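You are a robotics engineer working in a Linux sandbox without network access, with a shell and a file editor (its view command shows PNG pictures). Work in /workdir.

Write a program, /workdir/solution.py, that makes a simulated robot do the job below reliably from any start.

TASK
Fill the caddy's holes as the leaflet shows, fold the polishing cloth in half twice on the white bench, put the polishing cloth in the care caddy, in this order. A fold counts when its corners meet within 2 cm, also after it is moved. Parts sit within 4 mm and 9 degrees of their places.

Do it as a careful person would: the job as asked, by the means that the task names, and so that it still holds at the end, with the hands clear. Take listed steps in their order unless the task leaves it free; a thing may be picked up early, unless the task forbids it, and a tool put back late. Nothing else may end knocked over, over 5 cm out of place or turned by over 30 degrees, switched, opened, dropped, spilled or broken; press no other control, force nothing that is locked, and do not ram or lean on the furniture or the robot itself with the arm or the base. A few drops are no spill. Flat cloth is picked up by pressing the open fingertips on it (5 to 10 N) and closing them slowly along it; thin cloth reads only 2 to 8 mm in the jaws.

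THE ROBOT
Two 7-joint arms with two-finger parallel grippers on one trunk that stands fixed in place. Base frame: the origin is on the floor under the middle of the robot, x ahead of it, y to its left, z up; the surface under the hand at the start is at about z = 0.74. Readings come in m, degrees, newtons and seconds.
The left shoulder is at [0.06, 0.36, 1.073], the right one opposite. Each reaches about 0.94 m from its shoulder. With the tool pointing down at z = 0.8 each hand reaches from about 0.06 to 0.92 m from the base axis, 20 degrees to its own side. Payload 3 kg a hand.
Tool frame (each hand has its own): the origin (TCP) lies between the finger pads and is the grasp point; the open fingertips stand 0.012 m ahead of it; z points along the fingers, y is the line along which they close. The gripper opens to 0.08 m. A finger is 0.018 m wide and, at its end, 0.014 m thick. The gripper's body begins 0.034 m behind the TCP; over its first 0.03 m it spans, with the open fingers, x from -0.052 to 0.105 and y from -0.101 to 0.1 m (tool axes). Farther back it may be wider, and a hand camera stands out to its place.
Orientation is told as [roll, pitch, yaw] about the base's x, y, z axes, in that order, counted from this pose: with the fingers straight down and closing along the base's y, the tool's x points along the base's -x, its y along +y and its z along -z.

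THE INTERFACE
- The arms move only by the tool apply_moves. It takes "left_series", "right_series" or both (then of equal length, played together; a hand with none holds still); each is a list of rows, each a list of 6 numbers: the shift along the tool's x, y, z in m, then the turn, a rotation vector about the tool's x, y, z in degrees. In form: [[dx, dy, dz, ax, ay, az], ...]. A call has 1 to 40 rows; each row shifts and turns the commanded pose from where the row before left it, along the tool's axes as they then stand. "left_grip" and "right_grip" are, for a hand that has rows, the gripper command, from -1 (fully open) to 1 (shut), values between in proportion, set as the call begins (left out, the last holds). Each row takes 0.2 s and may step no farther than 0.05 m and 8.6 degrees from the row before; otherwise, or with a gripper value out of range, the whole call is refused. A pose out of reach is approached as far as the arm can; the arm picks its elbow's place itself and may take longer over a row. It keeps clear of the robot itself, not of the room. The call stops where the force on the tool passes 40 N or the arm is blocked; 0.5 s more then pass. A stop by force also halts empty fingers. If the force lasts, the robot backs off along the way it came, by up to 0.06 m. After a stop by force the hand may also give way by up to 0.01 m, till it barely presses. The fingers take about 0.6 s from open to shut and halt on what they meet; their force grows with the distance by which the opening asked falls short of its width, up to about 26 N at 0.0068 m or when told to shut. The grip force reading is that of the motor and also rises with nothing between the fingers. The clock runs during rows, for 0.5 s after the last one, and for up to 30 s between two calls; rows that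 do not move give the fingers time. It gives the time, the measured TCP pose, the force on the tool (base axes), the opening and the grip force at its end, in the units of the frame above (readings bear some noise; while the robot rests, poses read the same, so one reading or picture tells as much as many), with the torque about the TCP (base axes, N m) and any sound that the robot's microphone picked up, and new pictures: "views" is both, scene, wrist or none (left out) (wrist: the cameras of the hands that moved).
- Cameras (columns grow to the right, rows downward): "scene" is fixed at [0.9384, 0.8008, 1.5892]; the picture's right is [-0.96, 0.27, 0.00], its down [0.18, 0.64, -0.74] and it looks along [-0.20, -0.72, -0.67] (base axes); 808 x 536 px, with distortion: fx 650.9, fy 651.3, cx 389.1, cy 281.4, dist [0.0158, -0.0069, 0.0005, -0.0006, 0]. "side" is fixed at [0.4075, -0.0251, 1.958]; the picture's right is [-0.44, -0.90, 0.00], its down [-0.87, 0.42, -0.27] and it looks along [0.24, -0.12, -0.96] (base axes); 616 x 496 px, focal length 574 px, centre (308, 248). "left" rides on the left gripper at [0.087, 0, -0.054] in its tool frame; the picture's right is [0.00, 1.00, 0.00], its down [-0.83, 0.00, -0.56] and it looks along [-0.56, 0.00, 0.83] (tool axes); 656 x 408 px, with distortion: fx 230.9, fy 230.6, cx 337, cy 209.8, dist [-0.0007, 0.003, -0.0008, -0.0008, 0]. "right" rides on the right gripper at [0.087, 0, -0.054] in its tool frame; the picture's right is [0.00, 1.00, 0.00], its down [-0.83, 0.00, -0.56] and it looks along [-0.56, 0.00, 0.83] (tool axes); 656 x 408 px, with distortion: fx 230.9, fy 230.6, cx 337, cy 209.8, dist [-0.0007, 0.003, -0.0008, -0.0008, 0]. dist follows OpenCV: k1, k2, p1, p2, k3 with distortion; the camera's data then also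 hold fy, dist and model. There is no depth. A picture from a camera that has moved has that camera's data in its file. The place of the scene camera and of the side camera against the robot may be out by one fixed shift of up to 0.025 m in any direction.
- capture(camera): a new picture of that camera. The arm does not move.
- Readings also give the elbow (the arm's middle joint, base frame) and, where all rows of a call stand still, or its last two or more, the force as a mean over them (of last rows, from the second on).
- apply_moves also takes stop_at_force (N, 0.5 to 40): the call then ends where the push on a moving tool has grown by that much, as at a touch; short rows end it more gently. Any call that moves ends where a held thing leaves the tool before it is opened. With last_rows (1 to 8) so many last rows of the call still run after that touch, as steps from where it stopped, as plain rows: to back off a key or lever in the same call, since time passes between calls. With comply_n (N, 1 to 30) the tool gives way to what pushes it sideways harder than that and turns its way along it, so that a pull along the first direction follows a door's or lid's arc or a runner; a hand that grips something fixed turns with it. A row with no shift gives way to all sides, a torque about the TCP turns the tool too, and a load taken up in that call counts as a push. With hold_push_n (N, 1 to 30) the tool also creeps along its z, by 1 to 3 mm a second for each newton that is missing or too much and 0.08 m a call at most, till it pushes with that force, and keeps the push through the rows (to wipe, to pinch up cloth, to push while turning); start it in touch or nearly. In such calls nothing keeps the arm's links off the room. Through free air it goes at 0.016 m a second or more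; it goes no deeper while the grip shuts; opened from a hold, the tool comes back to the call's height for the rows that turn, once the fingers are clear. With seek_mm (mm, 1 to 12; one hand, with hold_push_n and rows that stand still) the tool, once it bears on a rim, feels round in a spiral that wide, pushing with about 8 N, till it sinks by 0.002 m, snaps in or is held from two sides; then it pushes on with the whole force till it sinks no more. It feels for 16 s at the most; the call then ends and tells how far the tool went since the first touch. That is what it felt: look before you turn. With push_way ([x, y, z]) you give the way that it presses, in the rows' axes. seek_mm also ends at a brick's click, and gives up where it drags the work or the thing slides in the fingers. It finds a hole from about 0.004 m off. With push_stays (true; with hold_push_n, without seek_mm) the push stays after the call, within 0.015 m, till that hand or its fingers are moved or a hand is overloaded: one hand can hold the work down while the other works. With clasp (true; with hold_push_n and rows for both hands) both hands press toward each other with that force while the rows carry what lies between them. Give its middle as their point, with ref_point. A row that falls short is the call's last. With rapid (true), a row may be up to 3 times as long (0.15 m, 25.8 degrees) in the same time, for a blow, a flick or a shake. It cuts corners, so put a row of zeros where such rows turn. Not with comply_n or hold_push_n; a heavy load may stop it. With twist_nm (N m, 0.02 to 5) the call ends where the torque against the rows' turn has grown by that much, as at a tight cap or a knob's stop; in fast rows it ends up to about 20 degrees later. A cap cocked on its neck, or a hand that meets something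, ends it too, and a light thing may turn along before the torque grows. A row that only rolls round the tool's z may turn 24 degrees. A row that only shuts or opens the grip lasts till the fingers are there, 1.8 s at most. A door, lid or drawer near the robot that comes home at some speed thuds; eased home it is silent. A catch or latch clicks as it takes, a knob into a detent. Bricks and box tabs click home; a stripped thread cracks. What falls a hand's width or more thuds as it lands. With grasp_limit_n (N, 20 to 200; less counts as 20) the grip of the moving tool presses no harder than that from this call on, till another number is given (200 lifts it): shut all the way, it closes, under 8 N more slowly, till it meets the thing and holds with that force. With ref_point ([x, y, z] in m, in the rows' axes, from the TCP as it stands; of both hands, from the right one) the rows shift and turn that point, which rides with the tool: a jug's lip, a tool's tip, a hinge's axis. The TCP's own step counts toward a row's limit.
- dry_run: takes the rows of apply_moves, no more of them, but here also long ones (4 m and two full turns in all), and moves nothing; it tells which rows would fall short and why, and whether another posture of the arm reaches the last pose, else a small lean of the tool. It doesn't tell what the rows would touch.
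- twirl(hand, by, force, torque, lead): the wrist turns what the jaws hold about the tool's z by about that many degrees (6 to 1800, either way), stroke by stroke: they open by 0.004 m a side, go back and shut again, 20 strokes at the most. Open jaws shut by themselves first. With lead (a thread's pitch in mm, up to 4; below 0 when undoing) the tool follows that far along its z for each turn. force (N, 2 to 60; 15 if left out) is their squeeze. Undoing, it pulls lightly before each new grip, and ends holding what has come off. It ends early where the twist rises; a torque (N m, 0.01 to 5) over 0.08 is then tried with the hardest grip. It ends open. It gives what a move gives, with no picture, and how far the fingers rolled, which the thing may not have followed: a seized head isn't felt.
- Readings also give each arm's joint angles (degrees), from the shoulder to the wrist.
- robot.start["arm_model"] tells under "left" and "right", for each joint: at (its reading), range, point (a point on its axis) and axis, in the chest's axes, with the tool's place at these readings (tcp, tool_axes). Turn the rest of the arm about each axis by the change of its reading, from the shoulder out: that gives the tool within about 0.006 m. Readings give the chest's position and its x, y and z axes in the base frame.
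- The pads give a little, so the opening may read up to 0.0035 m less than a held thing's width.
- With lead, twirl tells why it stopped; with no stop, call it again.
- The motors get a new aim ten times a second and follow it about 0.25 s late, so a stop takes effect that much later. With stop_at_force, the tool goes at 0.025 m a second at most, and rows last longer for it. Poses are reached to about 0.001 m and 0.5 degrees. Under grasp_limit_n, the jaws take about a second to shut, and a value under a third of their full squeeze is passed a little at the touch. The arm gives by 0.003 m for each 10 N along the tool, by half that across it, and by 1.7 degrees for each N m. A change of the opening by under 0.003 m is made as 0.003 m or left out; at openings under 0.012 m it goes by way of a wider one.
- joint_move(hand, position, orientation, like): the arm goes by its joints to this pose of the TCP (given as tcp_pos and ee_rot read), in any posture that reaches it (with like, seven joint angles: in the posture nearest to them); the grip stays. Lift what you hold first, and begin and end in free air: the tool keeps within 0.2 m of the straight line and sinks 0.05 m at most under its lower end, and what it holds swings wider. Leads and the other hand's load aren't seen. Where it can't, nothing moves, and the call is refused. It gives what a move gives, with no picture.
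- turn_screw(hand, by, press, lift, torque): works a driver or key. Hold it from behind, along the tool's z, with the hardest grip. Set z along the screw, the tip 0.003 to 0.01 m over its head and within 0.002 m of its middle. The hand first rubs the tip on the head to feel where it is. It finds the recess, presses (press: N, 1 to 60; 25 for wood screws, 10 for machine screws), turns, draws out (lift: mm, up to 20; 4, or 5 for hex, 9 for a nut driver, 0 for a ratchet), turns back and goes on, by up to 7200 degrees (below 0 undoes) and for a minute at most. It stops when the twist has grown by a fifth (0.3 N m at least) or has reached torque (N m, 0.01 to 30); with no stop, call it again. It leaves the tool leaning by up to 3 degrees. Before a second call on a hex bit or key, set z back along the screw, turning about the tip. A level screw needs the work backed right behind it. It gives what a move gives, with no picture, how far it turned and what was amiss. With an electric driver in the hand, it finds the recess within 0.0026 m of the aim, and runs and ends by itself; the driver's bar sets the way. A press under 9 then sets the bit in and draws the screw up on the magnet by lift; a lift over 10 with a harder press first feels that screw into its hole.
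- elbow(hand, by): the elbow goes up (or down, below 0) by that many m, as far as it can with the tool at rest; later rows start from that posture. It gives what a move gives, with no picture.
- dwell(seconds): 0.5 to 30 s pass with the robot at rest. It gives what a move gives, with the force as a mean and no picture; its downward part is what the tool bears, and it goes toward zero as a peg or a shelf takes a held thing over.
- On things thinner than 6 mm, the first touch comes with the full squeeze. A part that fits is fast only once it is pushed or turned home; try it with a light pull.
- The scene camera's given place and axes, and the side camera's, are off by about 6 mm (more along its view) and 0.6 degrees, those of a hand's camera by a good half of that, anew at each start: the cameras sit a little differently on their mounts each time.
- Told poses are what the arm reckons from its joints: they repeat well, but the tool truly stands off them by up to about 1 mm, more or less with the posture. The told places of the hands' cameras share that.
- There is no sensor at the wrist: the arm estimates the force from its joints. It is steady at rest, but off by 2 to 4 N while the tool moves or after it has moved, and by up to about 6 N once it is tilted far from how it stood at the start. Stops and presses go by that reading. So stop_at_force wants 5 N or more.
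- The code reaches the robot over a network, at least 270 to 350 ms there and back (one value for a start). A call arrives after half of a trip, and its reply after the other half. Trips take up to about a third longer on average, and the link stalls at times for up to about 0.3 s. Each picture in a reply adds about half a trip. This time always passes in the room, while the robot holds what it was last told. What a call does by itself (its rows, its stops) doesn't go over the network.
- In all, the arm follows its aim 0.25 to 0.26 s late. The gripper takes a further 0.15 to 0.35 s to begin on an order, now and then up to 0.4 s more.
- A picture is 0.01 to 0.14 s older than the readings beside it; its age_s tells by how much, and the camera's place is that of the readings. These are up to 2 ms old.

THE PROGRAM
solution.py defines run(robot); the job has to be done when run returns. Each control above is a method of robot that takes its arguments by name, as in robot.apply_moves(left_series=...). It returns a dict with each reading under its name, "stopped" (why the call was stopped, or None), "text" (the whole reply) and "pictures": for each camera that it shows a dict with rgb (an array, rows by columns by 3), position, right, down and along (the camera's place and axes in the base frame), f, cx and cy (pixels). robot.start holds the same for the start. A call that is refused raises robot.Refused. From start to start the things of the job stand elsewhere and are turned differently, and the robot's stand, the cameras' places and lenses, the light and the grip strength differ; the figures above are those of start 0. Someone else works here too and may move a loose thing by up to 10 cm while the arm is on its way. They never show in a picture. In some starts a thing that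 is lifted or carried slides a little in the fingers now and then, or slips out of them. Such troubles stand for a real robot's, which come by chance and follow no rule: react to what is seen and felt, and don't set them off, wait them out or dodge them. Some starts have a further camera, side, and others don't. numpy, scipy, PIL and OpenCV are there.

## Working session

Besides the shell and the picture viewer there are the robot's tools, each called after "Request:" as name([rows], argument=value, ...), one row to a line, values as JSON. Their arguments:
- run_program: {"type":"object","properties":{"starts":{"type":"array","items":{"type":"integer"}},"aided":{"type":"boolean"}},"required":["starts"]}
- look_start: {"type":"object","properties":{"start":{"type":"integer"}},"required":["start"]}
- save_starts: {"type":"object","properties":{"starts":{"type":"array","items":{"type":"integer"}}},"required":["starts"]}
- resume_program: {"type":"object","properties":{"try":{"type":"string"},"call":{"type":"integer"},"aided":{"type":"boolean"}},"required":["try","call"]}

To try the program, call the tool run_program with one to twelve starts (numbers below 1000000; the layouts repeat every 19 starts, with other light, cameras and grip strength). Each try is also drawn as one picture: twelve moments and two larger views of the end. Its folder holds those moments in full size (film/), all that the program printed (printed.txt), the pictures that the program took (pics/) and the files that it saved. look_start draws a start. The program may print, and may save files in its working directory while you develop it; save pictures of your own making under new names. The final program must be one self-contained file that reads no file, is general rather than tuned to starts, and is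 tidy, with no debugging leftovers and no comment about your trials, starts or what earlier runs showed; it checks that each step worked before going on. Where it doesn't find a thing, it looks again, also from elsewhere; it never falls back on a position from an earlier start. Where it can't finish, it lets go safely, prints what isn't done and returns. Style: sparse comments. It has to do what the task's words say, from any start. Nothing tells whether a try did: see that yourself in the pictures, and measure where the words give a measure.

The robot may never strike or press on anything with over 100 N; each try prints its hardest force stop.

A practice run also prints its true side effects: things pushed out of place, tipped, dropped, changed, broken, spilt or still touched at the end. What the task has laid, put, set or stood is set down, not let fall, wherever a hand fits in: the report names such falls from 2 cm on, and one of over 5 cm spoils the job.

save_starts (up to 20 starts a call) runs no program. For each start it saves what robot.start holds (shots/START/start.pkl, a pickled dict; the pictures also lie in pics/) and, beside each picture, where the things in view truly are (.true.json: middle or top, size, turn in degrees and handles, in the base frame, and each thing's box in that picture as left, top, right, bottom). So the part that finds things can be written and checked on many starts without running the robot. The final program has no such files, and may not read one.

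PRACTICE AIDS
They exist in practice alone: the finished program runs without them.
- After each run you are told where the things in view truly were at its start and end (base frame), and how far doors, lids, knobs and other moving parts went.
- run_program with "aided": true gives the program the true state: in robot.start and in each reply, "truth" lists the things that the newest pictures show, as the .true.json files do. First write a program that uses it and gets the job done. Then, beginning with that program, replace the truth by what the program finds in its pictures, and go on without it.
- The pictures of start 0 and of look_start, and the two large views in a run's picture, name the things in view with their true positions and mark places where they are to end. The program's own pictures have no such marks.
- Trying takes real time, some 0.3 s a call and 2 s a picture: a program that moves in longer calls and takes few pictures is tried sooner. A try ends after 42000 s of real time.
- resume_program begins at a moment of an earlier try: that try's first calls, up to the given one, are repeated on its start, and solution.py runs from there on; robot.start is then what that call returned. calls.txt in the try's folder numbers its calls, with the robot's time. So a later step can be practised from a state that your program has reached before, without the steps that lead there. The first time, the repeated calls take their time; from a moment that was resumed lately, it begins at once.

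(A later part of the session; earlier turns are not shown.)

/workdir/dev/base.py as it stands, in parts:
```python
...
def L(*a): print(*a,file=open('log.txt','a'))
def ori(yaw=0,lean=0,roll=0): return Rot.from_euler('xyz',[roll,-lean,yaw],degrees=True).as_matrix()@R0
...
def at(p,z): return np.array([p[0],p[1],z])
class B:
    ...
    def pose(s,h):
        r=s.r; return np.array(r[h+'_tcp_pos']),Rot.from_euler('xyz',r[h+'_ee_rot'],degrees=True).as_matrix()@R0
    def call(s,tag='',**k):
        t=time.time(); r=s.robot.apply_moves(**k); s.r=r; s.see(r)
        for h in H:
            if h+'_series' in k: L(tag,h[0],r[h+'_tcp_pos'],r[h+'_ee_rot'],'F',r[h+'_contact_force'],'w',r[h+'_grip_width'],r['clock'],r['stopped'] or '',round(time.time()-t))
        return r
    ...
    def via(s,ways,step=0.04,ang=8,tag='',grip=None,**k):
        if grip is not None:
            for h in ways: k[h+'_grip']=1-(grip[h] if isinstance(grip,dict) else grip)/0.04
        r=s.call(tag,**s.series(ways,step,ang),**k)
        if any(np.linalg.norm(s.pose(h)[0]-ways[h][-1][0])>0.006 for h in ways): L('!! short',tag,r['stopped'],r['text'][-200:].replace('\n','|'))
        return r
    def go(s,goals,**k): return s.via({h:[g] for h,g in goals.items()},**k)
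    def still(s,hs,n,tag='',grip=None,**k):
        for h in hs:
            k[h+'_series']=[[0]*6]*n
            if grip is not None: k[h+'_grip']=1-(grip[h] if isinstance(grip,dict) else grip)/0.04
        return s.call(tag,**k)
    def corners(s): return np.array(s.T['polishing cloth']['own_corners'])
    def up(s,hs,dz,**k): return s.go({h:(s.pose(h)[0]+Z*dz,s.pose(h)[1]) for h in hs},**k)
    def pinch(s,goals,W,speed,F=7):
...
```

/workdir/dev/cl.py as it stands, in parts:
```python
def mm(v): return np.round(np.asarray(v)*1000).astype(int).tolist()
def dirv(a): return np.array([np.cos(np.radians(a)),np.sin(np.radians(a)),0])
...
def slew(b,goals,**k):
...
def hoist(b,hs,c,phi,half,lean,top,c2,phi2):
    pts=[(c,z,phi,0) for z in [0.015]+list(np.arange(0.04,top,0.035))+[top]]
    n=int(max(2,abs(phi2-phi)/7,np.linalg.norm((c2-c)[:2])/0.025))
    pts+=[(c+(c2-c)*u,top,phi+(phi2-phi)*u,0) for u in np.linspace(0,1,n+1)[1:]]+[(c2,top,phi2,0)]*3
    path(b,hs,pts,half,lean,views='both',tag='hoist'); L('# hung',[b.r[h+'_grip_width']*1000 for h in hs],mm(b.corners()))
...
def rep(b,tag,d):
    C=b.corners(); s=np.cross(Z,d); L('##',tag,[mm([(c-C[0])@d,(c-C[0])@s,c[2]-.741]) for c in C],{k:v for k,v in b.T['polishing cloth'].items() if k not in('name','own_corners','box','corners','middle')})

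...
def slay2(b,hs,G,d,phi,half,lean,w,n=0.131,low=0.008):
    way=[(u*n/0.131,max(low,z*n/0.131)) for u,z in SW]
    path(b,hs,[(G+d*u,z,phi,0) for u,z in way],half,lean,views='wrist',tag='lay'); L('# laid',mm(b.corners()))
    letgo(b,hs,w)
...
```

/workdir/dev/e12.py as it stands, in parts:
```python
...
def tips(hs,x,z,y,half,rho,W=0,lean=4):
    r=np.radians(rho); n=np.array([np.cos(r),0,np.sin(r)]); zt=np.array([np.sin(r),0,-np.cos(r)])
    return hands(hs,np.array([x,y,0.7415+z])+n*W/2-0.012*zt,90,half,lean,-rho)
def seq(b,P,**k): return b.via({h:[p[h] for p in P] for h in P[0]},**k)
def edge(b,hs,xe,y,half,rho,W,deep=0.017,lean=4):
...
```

View /workdir/v/a.png

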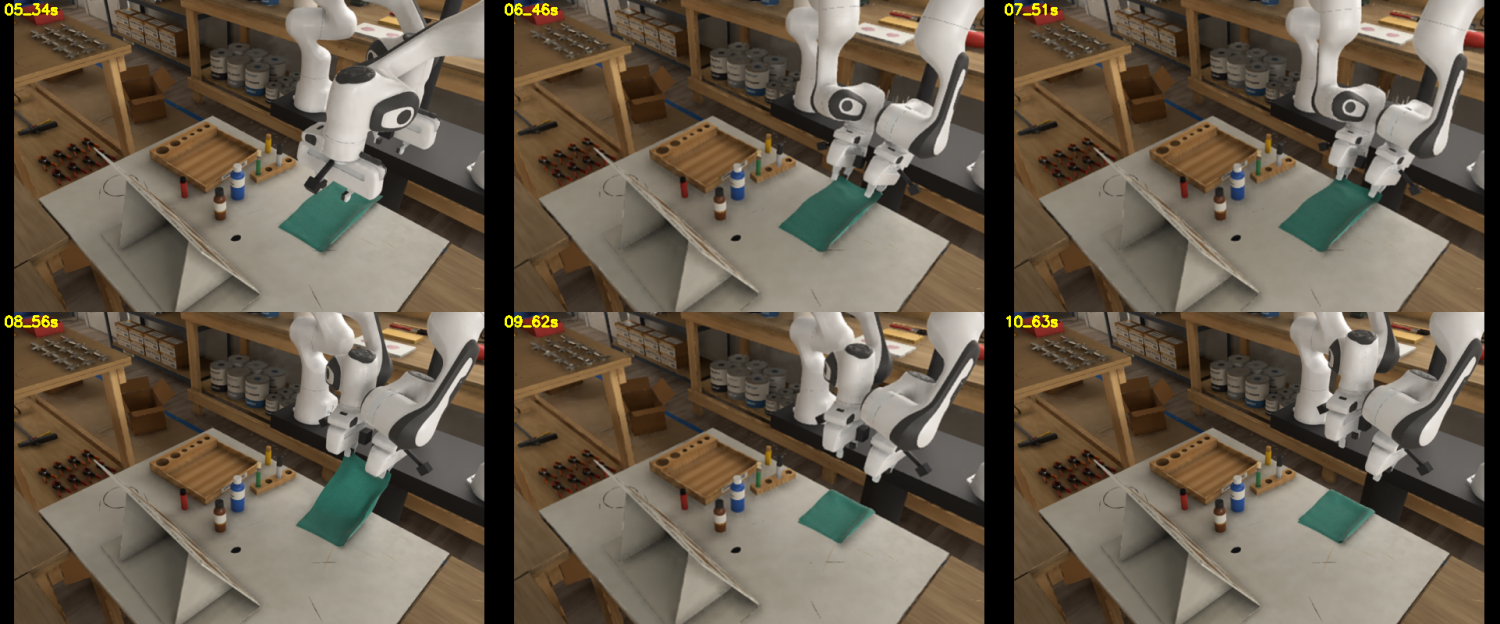

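```bash
cd /workdir; python3 - <<'E'
import re,ast,glob,numpy as np
for f in ['014_start77','014_start44','014_start6','014_start25','013_start1','013_start39','013_start63','013_start82','013_start101','013_start6','013_start25','012_start96']:
    t=open(f'runs/{f}/log.txt').read()
    g=lambda k:np.array(ast.literal_eval(re.search(k+r'.*?(\[\[.*?\]\])',t).group(1)))
    hg=g('# hung'); ld=g('# laid'); 
    e=ld[1]-ld[0]; e=e[:2]/np.linalg.norm(e[:2]); n=np.array([-e[1],e[0]])
    print(f,'hung dz',hg[:,2]-hg[0,2],'laid',[(int((c-ld[0])[:2]@n),int((c-ld[0])[:2]@e)) for c in ld],re.search('## fold1 (.*?\]\])',t).group(1))
E
```

```text
014_start77 hung dz [  0 -15 -14 -10] laid [(0, 0), (0, 301), (1, 314), (28, 17)] [[0, 0, 0], [-24, 300, -1], [-27, 315, -5], [-28, 14, 0]]
014_start44 hung dz [  0 -14 -13  -9] laid [(0, 0), (0, 301), (0, 314), (27, 16)] [[0, 0, 0], [-28, 300, -7], [-30, 314, -17], [-34, 19, 0]]
014_start6 hung dz [0 2 1 4] laid [(0, 0), (0, 302), (7, 306), (0, 5)] [[0, 0, 0], [1, 302, -6], [-6, 306, -5], [1, 5, 1]]
014_start25 hung dz [0 1 1 5] laid [(0, 0), (0, 302), (2, 306), (2, 8)] [[0, 0, 0], [-1, 301, -9], [-4, 305, -10], [-3, 8, 0]]
013_start1 hung dz [ 0  1 24 -2] laid [(0, 0), (0, 302), (29, 318), (4, 16)] [[0, 0, 0], [-4, -301, 0], [25, -317, 0], [4, -17, 0]]
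013_start39 hung dz [ 0 -7  1  4] laid [(0, 0), (0, 303), (21, 316), (14, 13)] [[0, 0, 0], [0, -303, 0], [25, -317, 0], [14, -14, 0]]
013_start63 hung dz [ 0  0 15  0] laid [(0, 0), (0, 303), (24, 316), (2, 15)] [[0, 0, 0], [21, -303, 0], [50, -315, 0], [4, -16, 0]]
013_start82 hung dz [ 0  1 22  1] laid [(0, 0), (0, 303), (28, 315), (6, 14)] [[0, 0, 0], [0, -303, 0], [28, -314, 0], [13, -13, 0]]
013_start101 hung dz [ 0  3 11  0] laid [(0, 0), (0, 303), (20, 314), (3, 12)] [[0, 0, 0], [-2, -302, 0], [23, -317, 0], [4, -14, 0]]
013_start6 hung dz [ 0  0 -2  2] laid [(0, 0), (0, 303), (5, 309), (7, 7)] [[0, 0, 0], [2, -303, 1], [7, -308, 0], [8, -7, 0]]
013_start25 hung dz [ 0 -5 -4  3] laid [(0, 0), (0, 303), (0, 309), (8, 7)] [[0, 0, 0], [3, -303, 1], [5, -310, 0], [9, -7, 0]]
012_start96 hung dz [ 0 -9 -9 -4] laid [(0, 0), (0, 302), (5, 312), (13, 12)] [[0, 0, 0], [-9, 303, 0], [-14, 313, 1], [-14, 13, 1]]<stdin>:7: SyntaxWarning: invalid escape sequence '\]'
```

```bash
cd /workdir
python3 - <<'E'
import pickle,numpy as np
S=pickle.load(open('shots/1/start.pkl','rb'))
m=S['arm_model']; print(m.keys()); 
for h in ('left','right'):
    print({k:v for k,v in m[h].items() if k!='joints'})
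    for j in m[h]['joints']: print(j)
    print(S[h+'_tcp_pos'],S[h+'_ee_rot'],S[h+'_elbow'])
print(S['chest position'],S['chest axes']); print([k for k in S]); print(S['text'][-900:])
E
for s in 0 3 7 12; do python3 -c "
import pickle;S=pickle.load(open('shots/$s/start.pkl','rb'));print(S['chest position'],S['arm_model']['left']['joints'][0]['point'],S['left_tcp_pos'],S['right_tcp_pos'],S['left_joint angles'],list(S['pictures']))"; done
```

```text
dict_keys(['left', 'right'])
{'at': [10.1, 13.2, 5.36, 105.24, -1.4, 61.63, 16.0], 'range': [[-164.0, 164.0], [-99.0, 99.0], [-164.0, 164.0], [6.0, 174.0], [-164.0, 164.0], [-33.0, 179.0], [-209.0, 119.0]], 'point': [[0.06, 0.36, 0.0], [0.06, 0.36, 0.0], [0.131, 0.3473, 0.3077], [0.2084, 0.3257, 0.2889], [0.5714, 0.2238, 0.179], [0.5714, 0.2238, 0.179], [0.656, 0.1996, 0.072]], 'axis': [[0.0, 0.0, -1.0], [0.1754, 0.9845, 0.0], [-0.2248, 0.04, -0.9736], [0.2642, 0.9642, -0.0214], [-0.8458, 0.2423, 0.4753], [0.2754, 0.9613, 0.0001], [0.0, -0.0001, 1.0]], 'slides': [False, False, False, False, False, False, False], 'tcp': [0.656, 0.1996, -0.028], 'tool_axes': [[-1.0, -0.0002, 0.0], [-0.0002, 1.0, 0.0001], [0.0, 0.0001, -1.0]]}Traceback (most recent call last):
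  File "<stdin>", line 6, in <module>
KeyError: 'joints'
Traceback (most recent call last):
  File "<string>", line 2, in <module>
    import pickle;S=pickle.load(open('shots/0/start.pkl','rb'));print(S['chest position'],S['arm_model']['left']['joints'][0]['point'],S['left_tcp_pos'],S['right_tcp_pos'],S['left_joint angles'],list(S['pictures']))
                                                                                          ~~~~~~~~~~~~~~~~~~~~~~^^^^^^^^^^
KeyError: 'joints'
Traceback (most recent call last):
  File "<string>", line 2, in <module>
    import pickle;S=pickle.load(open('shots/3/start.pkl','rb'));print(S['chest position'],S['arm_model']['left']['joints'][0]['point'],S['left_tcp_pos'],S['right_tcp_pos'],S['left_joint angles'],list(S['pictures']))
                                                                                          ~~~~~~~~~~~~~~~~~~~~~~^^^^^^^^^^
KeyError: 'joints'
Traceback (most recent call last):
  File "<string>", line 2, in <module>
    import pickle;S=pickle.load(open('shots/7/start.pkl','rb'));print(S['chest position'],S['arm_model']['left']['joints'][0]['point'],S['left_tcp_pos'],S['right_tcp_pos'],S['left_joint angles'],list(S['pictures']))
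                                                                                          ~~~~~~~~~~~~~~~~~~~~~~^^^^^^^^^^
KeyError: 'joints'
Traceback (most recent call last):
  File "<string>", line 2, in <module>
    import pickle;S=pickle.load(open('shots/12/start.pkl','rb'));print(S['chest position'],S['arm_model']['left']['joints'][0]['point'],S['left_tcp_pos'],S['right_tcp_pos'],S['left_joint angles'],list(S['pictures']))
                                                                                           ~~~~~~~~~~~~~~~~~~~~~~^^^^^^^^^^
KeyError: 'joints'
```

```bash
cd /workdir; python3 - <<'E'
s=open('dev/base.py').read()
s=s.replace("""r['clock'],r['stopped'] or '',round(time.time()-t))""","""r['clock'],r['stopped'] or '',round(time.time()-t),'J',np.round(r[h+'_joint angles']).astype(int).tolist())""")
s=s.replace("""L('!! short',tag,r['stopped'],r['text'][-200:].replace('\\n','|'))""","""L('!! short',tag,r['stopped'])""")
open('dev/base.py','w').write(s)
s=open('dev/e12.py').read()
i=s.index('VAR=')
open('dev/cl2.py','w').write(s[:i])
E
cat > dev/e13.py <<'E'
LN=10
def fold2(b,xe,V):
    C=b.corners(); L('## fold1 over',mm(xe-C[1:3,0])); half=0.056; y=C[1:3,1].max()+0.011+half
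    T=lambda x,z,y,r:tips(H,x,z,y,half,r,0,LN)
    if not edge(b,H,xe,y,half,V['rho'],V['W'],V['deep'],LN): return
    ins=xe-C[1:3,0].mean()+0.008
    seq(b,[T(xe+u,z,y,r) for u,z,r in [(0.008,0.03,V['rho']),(0.004,0.07,V['rho']*.6),(0,0.11,V['rho']*.3),(0,0.145,0),(0.03,0.145,0),(0.06,0.14,0)]],step=0.025,views='both',tag='lift')
    C=b.corners(); L('## fold2 up',mm(C-[xe,y,.741])); E=C[[0,3],0].mean()-ins; y2=C[[0,3],1].mean()+0.011+half
    way=[(-0.09,0.125),(-0.065,0.105),(-0.042,0.08),(-0.024,0.055),(-0.011,0.03),(-0.003,0.014),(0,0.007)]
    seq(b,[T(E+u,z,y2,0) for u,z in way],step=0.02,views='wrist',tag='arc'); L('# laid',mm(b.corners()))
    b.still(H,3,grip=0.05 if not V['sw'] else 0.03,views='wrist')
    if V['sw']: seq(b,[T(E+0.05,0.008,y2,0)],step=0.01)
    b.up(H,0.08,step=0.02,views='wrist'); b.up(H,0.1,views='both')
    rep(b,'fold2',dirv(0)); return True
def move(b,V):
    C=b.corners(); d=dirv(180)
    if max(np.linalg.norm(a-c) for a in C for c in C)>0.045: return
    b.go({'left':(np.array([0.5,0.55,1.0]),ori(-45))})
    s=dirv(90); K=at(C.mean(0),0)+d*0.144+s*0.075; T=V['T']; p3=90
    c=K+d*(0.008-T/2)
    slew(b,{'right':(at(c,0.88),ori(p3))},grip=T,views='wrist')
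    b.pinch({'right':(c,ori(p3))},{'right':T},3,6); L('# held',[b.r['right_grip_width']*1000])
    n=0.146-(T-0.008)/2-0.01
    hoist(b,['right'],c,p3,0,0,n+0.05,c-d*(n+.04),p3); rep(b,'hung',-d)
    slay2(b,['right'],c-d*(n+0.03),d,p3,0,0,0.06,n); rep(b,'moved',-d)
def part(b):
    pl,pr=b.pose('left')[0],b.pose('right')[0]
    b.via({'left':[(pl+[0,0.03,0.02],ori(-170)),(pl+[0,0.08,0.02],ori(-130)),(pl+[-.1,0.1,0.02],ori(-90))],'right':[(pr+[0,-0.12,0],ori(10)),(pr+[0,-0.2,0],ori(50)),(pr+[0,-0.22,0],ori(90))]},views='both')
def run(robot):
    b=B(robot); V=dict(rho=30,W=.055,sw=0,T=.06,deep=.017); L(V)
    xe=b.T['white benchT']['top'][0]-0.36
    part(b)
    if fold2(b,xe,V): move(b,V)
E
cat dev/base.py dev/cl.py dev/cl2.py dev/e13.py > solution.py; python3 -c "import solution"
```

```text
(no output)
```

Request:
resume_program(try="014_start6", call=12, aided=true)

```text
start 6: the program ran to its end; ended at 55 s after 8 calls; force stops 0; side effects: none; picture: runs/015_start6/film.png
truly, at the start (base frame, m): care caddy middle [0.621, -0.385, 0.758], turned -177.0 degrees; polish bottle middle [0.683, -0.169, 0.798], turned 58.0 degrees; oil bottle middle [0.779, -0.141, 0.791], turned 28.0 degrees; yellow wax crayon middle [0.446, -0.258, 0.776], turned -115.0 degrees; touch-up marker middle [0.495, -0.168, 0.794], turned -100.0 degrees; red wax crayon middle [0.795, -0.281, 0.776], turned 128.0 degrees; stencil brush middle [0.578, -0.182, 0.797], turned -100.0 degrees; polishing cloth middle [0.634, 0.094, 0.74], its own corners [[0.47, 0.243, 0.741], [0.485, -0.059, 0.741], [0.789, -0.049, 0.741], [0.773, 0.252, 0.741]], 100% lying open; white bench top [0.76, -0.115, 0.74], turned -90.0 degrees; care caddy top [0.62, -0.356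, 0.746], turned -177.0 degrees; marker holder middle [0.516, -0.171, 0.75], turned -100.0 degrees
truly, at the end (base frame, m): care caddy middle [0.621, -0.385, 0.758], turned -177.0 degrees; polish bottle middle [0.683, -0.169, 0.798], turned 58.0 degrees; oil bottle middle [0.779, -0.141, 0.791], turned 28.0 degrees; yellow wax crayon middle [0.446, -0.258, 0.776], turned -115.0 degrees; touch-up marker middle [0.495, -0.168, 0.794], turned -100.0 degrees; red wax crayon middle [0.795, -0.281, 0.776], turned 128.0 degrees; stencil brush middle [0.578, -0.182, 0.797], turned -100.0 degrees; polishing cloth middle [0.537, 0.071, 0.741], its own corners [[0.695, 0.001, 0.741], [0.393, 0.002, 0.735], [0.389, -0.005, 0.736], [0.69, 0.002, 0.742]], 54% lying open; white bench top [0.76, -0.115, 0.74], turned -90.0 degrees; care caddy top [0.62, -0.356, 0.746], turned -177.0 degrees; marker holder middle [0.516, -0.171, 0.75], turned -100.0 degrees
```

```bash
cd /workdir; d=$(ls -d runs/015*); grep -v "part\|push" $d/log.txt | sed -e 's/F \[[^]]*\]//' | cut -c1-150
```

```text
{'rho': 30, 'W': 0.055, 'sw': 0, 'T': 0.06, 'deep': 0.017}
 l [0.5684, 0.2326, 0.9612] [0.0, 0.3, -90.1]  w 0.0498 38.4  14 J [-6, 5, 20, 130, -3, 45, -74]
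 r [0.4077, -0.0881, 0.9405] [0.1, -0.3, 90.1]  w 0.0499 38.4  14 J [27, -6, 11, 147, 2, 39, -54]
## fold1 over [7, 11]
 l [0.3585, 0.1447, 0.8869] [30.5, -9.0, -94.9]  w 0.0548 41.9  11 J [12, -1, 41, 174, 40, -26, -80]
 r [0.3577, -0.0057, 0.8861] [-30.3, -8.7, 94.8]  w 0.0549 41.9  11 J [31, 4, 14, 148, -93, 14, 42]
low l [0.3575, 0.1315, 0.8355] [30.0, -8.3, -94.8]  w 0.0548 44.5  8 J [98, 21, -52, 172, 0, -32, -40]
low r [0.3573, 0.0072, 0.8245] [-30.4, -8.3, 95.3]  w 0.0549 44.5  8 J [32, 16, 15, 141, -109, 19, 58]
!! short low None
scoop l [0.3649, 0.1289, 0.8249] [29.7, -8.0, -94.6]  w 0.0548 46.5  7 J [92, 23, -47, 170, -1, -33, -40]
scoop r [0.3685, 0.009, 0.8073] [-30.4, -8.3, 95.3]  w 0.0549 46.5  7 J [32, 20, 15, 139, -112, 20, 60]
!! short scoop None
 l [0.3698, 0.1274, 0.8197] [29.3, -7.7, -94.6]  w 0.0128 52.0  6 J [88, 24, -43, 169, 0, -33, -41]
 r [0.3756, 0.0098, 0.7976] [-30.1, -8.6, 95.3]  w 0.0129 52.0  6 J [31, 23, 15, 137, -115, 19, 62]
shut l [0.3699, 0.1274, 0.8197] [29.3, -7.7, -94.6]  w 0.0 54.1  6 J [88, 24, -43, 169, 0, -33, -41]
shut r [0.3756, 0.0098, 0.7976] [-30.1, -8.6, 95.2]  w 0.0 54.1  6 J [31, 23, 15, 137, -115, 19, 62]
# held [0.0, 0.0] [[695, 1, 741], [393, 2, 735], [389, -5, 736], [690, 2, 742]]
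```

```bash
cd /workdir; ls; ls dev runs | head -120
```

```text
dev
pics
runs
shots
solution.py
start0
v
dev:
base.py
cl.py
cl2.py
e10.py
e11.py
e12.py
e13.py
e2.py
e3.py
e4.py
e5.py
e6.py
e7.py
e8.py
e9.py
edge.py
geo.py
lay.py
mont.py
ov.py
rep.sh
sh2.py
show.py
t1.py
wave.py

runs:
002_start3
003_start1
004_start1
005_start1
005_start13
006_start1
006_start108
006_start13
006_start20
006_start32
006_start39
006_start51
006_start58
006_start70
006_start77
006_start89
006_start96
007_start1
007_start108
007_start13
007_start20
007_start32
007_start39
007_start51
007_start58
007_start70
007_start77
007_start89
007_start96
008_start1
008_start16
009_start1
009_start108
009_start13
009_start20
009_start32
009_start39
009_start51
009_start58
009_start70
009_start77
009_start89
009_start96
010_start1
010_start101
010_start20
010_start25
010_start39
010_start44
010_start58
010_start6
010_start63
010_start77
010_start82
010_start96
011_start1
011_start101
011_start20
011_start25
011_start39
011_start44
011_start58
011_start6
011_start63
011_start77
011_start82
011_start96
012_start1
012_start101
012_start20
012_start25
012_start39
012_start44
012_start58
012_start6
012_start63
012_start77
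012_start82
012_start96
013_start1
013_start101
013_start20
013_start25
013_start39
013_start44
013_start58
013_start6
013_start63
013_start77
013_start82
013_start96
014_start1
```

```bash
cd /workdir; cat dev/base.py; cat dev/cl.py
```

```text
import numpy as np, pickle, os, time
from scipy.spatial.transform import Rotation as Rot
np.set_printoptions(precision=4,suppress=True,linewidth=200)
R0=np.diag([-1.,1,-1]); H=['left','right']; Z=np.array([0,0,1.])
def L(*a): print(*a,file=open('log.txt','a'))
def ori(yaw=0,lean=0,roll=0): return Rot.from_euler('xyz',[roll,-lean,yaw],degrees=True).as_matrix()@R0
def unit(v): return np.asarray(v,float)/np.linalg.norm(v)
def yawx(v): return np.degrees(np.arctan2(-v[1],-v[0]))
def startno(): return int(os.getcwd().split('start')[-1].split('_')[0])
def about(ax,deg): return Rot.from_rotvec(unit(ax)*np.radians(deg)).as_matrix()
def at(p,z): return np.array([p[0],p[1],z])
class B:
    def __init__(s,robot):
        s.robot=robot; s.r=robot.start; s.T={}; s.see(robot.start)
    def see(s,r):
        for t in r.get('truth',[]):
            s.T[t['name']+('T' if 'top' in t else '')]=t
    def pose(s,h):
        r=s.r; return np.array(r[h+'_tcp_pos']),Rot.from_euler('xyz',r[h+'_ee_rot'],degrees=True).as_matrix()@R0
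    def call(s,tag='',**k):
        t=time.time(); r=s.robot.apply_moves(**k); s.r=r; s.see(r)
        for h in H:
            if h+'_series' in k: L(tag,h[0],r[h+'_tcp_pos'],r[h+'_ee_rot'],'F',r[h+'_contact_force'],'w',r[h+'_grip_width'],r['clock'],r['stopped'] or '',round(time.time()-t),'J',np.round(r[h+'_joint angles']).astype(int).tolist())
        return r
    def series(s,ways,step,ang):
        cur={h:s.pose(h) for h in ways}; out={h:[] for h in ways}
        for i in range(len(next(iter(ways.values())))):
            n=1;d={}
            for h in ways:
                p0,Ra=cur[h]; p,R=ways[h][i]; p=np.array(p,float); rv=Rot.from_matrix(Ra.T@R).as_rotvec(); d[h]=(p0,Ra,p,rv); cur[h]=(p,R)
                n=max(n,int(np.ceil(max(np.linalg.norm(p-p0)/step,np.degrees(np.linalg.norm(rv))/ang))))
            for h,(p0,Ra,p,rv) in d.items():
                for j in range(n): out[h].append(list((Ra@Rot.from_rotvec(rv*j/n).as_matrix()).T@(p-p0)/n)+list(np.degrees(rv)/n))
        return {h+'_series':v for h,v in out.items()}
    def via(s,ways,step=0.04,ang=8,tag='',grip=None,**k):
        if grip is not None:
            for h in ways: k[h+'_grip']=1-(grip[h] if isinstance(grip,dict) else grip)/0.04
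        r=s.call(tag,**s.series(ways,step,ang),**k)
        if any(np.linalg.norm(s.pose(h)[0]-ways[h][-1][0])>0.006 for h in ways): L('!! short',tag,r['stopped'])
        return r
    def go(s,goals,**k): return s.via({h:[g] for h,g in goals.items()},**k)
    def still(s,hs,n,tag='',grip=None,**k):
        for h in hs:
            k[h+'_series']=[[0]*6]*n
            if grip is not None: k[h+'_grip']=1-(grip[h] if isinstance(grip,dict) else grip)/0.04
        return s.call(tag,**k)
    def corners(s): return np.array(s.T['polishing cloth']['own_corners'])
    def up(s,hs,dz,**k): return s.go({h:(s.pose(h)[0]+Z*dz,s.pose(h)[1]) for h in hs},**k)
    def pinch(s,goals,W,speed,F=7):
        hs=list(goals)
        s.go({h:(at(p,0.80),R) for h,(p,R) in goals.items()},grip=W)
        s.go({h:(at(p,0.7545),R) for h,(p,R) in goals.items()},step=0.02)
        s.still(hs,3,hold_push_n=F,tag='push')
        k={}
        if speed=='limit': k['grasp_limit_n']=25
        if speed=='steps': speed=3
        if isinstance(speed,int):
            for f in np.linspace(1,0.1,speed+1)[1:-1]: s.still(hs,1,grip={h:W[h]*f for h in hs},hold_push_n=F,tag='part')
        s.still(hs,4,grip=0,hold_push_n=F,tag='shut',views='wrist',**k)
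        return all(s.r[h+'_grip_width']>0.0013 for h in hs)
def mm(v): return np.round(np.asarray(v)*1000).astype(int).tolist()
def mm(v): return np.round(np.asarray(v)*1000).astype(int).tolist()
def dirv(a): return np.array([np.cos(np.radians(a)),np.sin(np.radians(a)),0])
def ang(v): return np.degrees(np.arctan2(v[1],v[0]))
ZT=0.7535
def hands(hs,c,phi,half,lean=0,roll=0):
    s=dirv(phi); o={}
    for h in hs:
        out=s if h=='left' else -s
        o[h]=(c+out*half,about(s,roll)@about(np.cross(Z,out),lean)@ori(phi-180 if h=='left' else phi))
    return o
def slew(b,goals,**k):
    ways={}
    for h,(p,R) in goals.items():
        p0,Ra=b.pose(h); ways[h]=[(p0+(p-p0)*u,None) for u in (0.5,1)]
        y0=yawx(Ra[:,0]); y1=yawx(R[:,0])
        if h=='left': y0-=360*(y0>90); y1-=360*(y1>90)
        else: y0+=360*(y0<-90); y1+=360*(y1<-90)
        ways[h]=[(p0+(p-p0)*.5,ori((y0+y1)/2)),(p,R)]
    return b.via(ways,**k)
def path(b,hs,pts,half,lean=0,**k):
    W=[hands(hs,at(c,ZT+z),phi,half,lean,roll) for c,z,phi,roll in pts]
    return b.via({h:[w[h] for w in W] for h in hs},**k)
def grab(b,hs,c,phi,half,W,F,lean=0,sp=3):
    G=hands(hs,at(c,0.9),phi,half+0.03*(len(hs)>1),lean); slew(b,G,grip=W)
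    ok=b.pinch(hands(hs,c,phi,half,lean),{h:W for h in hs},sp,F)
    L('# held',[b.r[h+'_grip_width']*1000 for h in hs],mm(b.corners())); return ok
def hoist(b,hs,c,phi,half,lean,top,c2,phi2):
    pts=[(c,z,phi,0) for z in [0.015]+list(np.arange(0.04,top,0.035))+[top]]
    n=int(max(2,abs(phi2-phi)/7,np.linalg.norm((c2-c)[:2])/0.025))
    pts+=[(c+(c2-c)*u,top,phi+(phi2-phi)*u,0) for u in np.linspace(0,1,n+1)[1:]]+[(c2,top,phi2,0)]*3
    path(b,hs,pts,half,lean,views='both',tag='hoist'); L('# hung',[b.r[h+'_grip_width']*1000 for h in hs],mm(b.corners()))
def letgo(b,hs,w=0.08,back=None):
    b.still(hs,3,grip=w)
    b.go({h:(b.pose(h)[0]-b.pose(h)[1][:,2]*0.08,b.pose(h)[1]) for h in hs},step=0.02,views='wrist')
    b.up(hs,0.1,views='both')
def zlay(b,hs,G,phi,half,lean,S,bottom):
    d=dirv(phi-90)
    way=[(0,0.27),(0.02,0.255),(0.045,0.24),(0.07,0.225),(0.095,0.205),(0.12,0.18),(0.14,0.155),(0.155,0.13),(0.16,0.11),(0.15,0.10),(0.13,0.095),(0.105,0.09),(0.08,0.075),(0.06,0.055)]
    path(b,hs,[(G+d*u,z,phi,0) for u,z in way],half,lean,views='both',tag='lay'); C=b.corners(); L('# laid',mm(C))
    e=np.mean([(C[i]-G)@d for i in bottom]); L('# bottom at',mm([(C[i]-G)@d for i in bottom]))
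    E=G+d*(e+S-0.019)
    path(b,hs,[(E+d*u,z,phi,0) for u,z in [(0.015,0.04),(0.005,0.02),(0,0.005)]],half,lean,views='wrist',tag='land')
    letgo(b,hs)
def slay(b,hs,G,phi,half,lean,roll):
    d=dirv(phi-90)
    way=[(0,0.135),(0.02,0.118),(0.045,0.098),(0.07,0.075),(0.095,0.05),(0.118,0.026),(0.135,0.012),(0.145,0.008)]
    path(b,hs,[(G+d*u,z,phi,roll*min(1,k/5)) for k,(u,z) in enumerate(way)],half,lean,views='both',tag='lay'); L('# laid',mm(b.corners()))
    letgo(b,hs,0.03 if roll else 0.05)
def rep(b,tag,d):
    C=b.corners(); s=np.cross(Z,d); L('##',tag,[mm([(c-C[0])@d,(c-C[0])@s,c[2]-.741]) for c in C],{k:v for k,v in b.T['polishing cloth'].items() if k not in('name','own_corners','box','corners','middle')})

SW=[(0,0.135),(0.02,0.118),(0.045,0.098),(0.07,0.075),(0.095,0.05),(0.118,0.026),(0.135,0.012),(0.145,0.008)]
def slay2(b,hs,G,d,phi,half,lean,w,n=0.131,low=0.008):
    way=[(u*n/0.131,max(low,z*n/0.131)) for u,z in SW]
    path(b,hs,[(G+d*u,z,phi,0) for u,z in way],half,lean,views='wrist',tag='lay'); L('# laid',mm(b.corners()))
    letgo(b,hs,w)
def fold1(b,bias=0.0035):
    C=b.corners(); x0=b.T['white benchT']['top'][0]-0.33; yr=C[:,1].min()+0.01
    d=unit(at(C[3]+C[2]-C[0]-C[1],0)); phi=ang(d)+90; p1=22; d1=dirv(p1+90); cs=np.array([x0+0.185,yr+0.123,0]); G=cs-d1*0.072
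    c=C.mean(0)+d*bias
    if not grab(b,H,c,phi,0.131,0.04,7): return
    hoist(b,H,c,phi,0.131,0,0.16,G-d1*0.02,p1); slay2(b,H,G,d1,p1,0.131,0,0.05)
    rep(b,'fold1',d1); return x0,yr
def scoop(b,h,edge,o,W,out,tilt,F,n=4):
    ph=ang(o)-90; ph+=360*(ph<-90); s=np.cross(Z,o)
    R=about(s,tilt)@ori(ph); c=edge+o*(out-W/2)
    slew(b,{h:(at(c,0.9),R)},grip=W); b.go({h:(at(c,0.80),R)}); b.go({h:(at(c,0.7575),R)},step=0.02)
    b.still([h],3,hold_push_n=F,tag='push')
    for k in range(n):
        w=W*(1-(k+1)/n); st=list(R.T@(-o*W/2/n/2))+[0,0,0]
        b.call('scoop',**{h+'_series':[st,st]+[[0]*6]*(3 if k==n-1 else 0),h+'_grip':1-w/0.04},hold_push_n=F,views='wrist' if k in(1,n-1) else 'none')
    L('# held',[b.r[h+'_grip_width']*1000],mm(b.corners())); return ph
def fold1(b,bias=0.0035,W=0.04,rot=0,p1=22):
    C=b.corners(); x0=b.T['white benchT']['top'][0]-0.33; yr=C[:,1].min()+0.01
    d=unit(at(C[3]+C[2]-C[0]-C[1],0)); phi=ang(d)+90+rot; d1=dirv(p1+90); cs=np.array([x0+0.185,yr+0.123,0]); G=cs-d1*0.072
    c=C.mean(0)+d*bias
    if not grab(b,H,c,phi,0.131,W,7): return
    hoist(b,H,c,phi,0.131,0,0.16,G-d1*0.02,p1); slay2(b,H,G,d1,p1,0.131,0,0.05,0.151-W/2)
    rep(b,'fold1',d1); return x0,yr
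def scoop2(b,hs,edges,o,phi,G,out,tilt,F,anch=1,n=3):
    W=G+out; s=np.cross(Z,o); R={h:about(s,tilt)@ori(phi-180 if h=='left' else phi) for h in hs}; c={h:edges[h]+o*(out-W/2) for h in hs}
    sp={h:dirv(phi)*0.02*(1 if h=='left' else -1)*(len(hs)>1) for h in hs}
    slew(b,{h:(at(c[h]+sp[h],0.88),R[h]) for h in hs},grip=W); b.go({h:(at(c[h],0.80),R[h]) for h in hs}); b.go({h:(at(c[h],0.756),R[h]) for h in hs},step=0.02)
    b.still(hs,3,hold_push_n=F,tag='push')
    for k in range(n):
        w=W*(1-(k+1)/n); kw={}
        for h in hs:
            st=list(R[h].T@(-o*anch*W/2/n/2))+[0,0,0]
            kw[h+'_series']=[st,st]+[[0]*6]*(3 if k==n-1 else 0); kw[h+'_grip']=1-w/0.04
        b.call('scoop',**kw,hold_push_n=F,views='wrist' if k else 'none')
    L('# held',[round(b.r[h+'_grip_width']*1000,1) for h in hs],mm(b.corners()))
    return min(b.r[h+'_grip_width'] for h in hs)>0.0012
```

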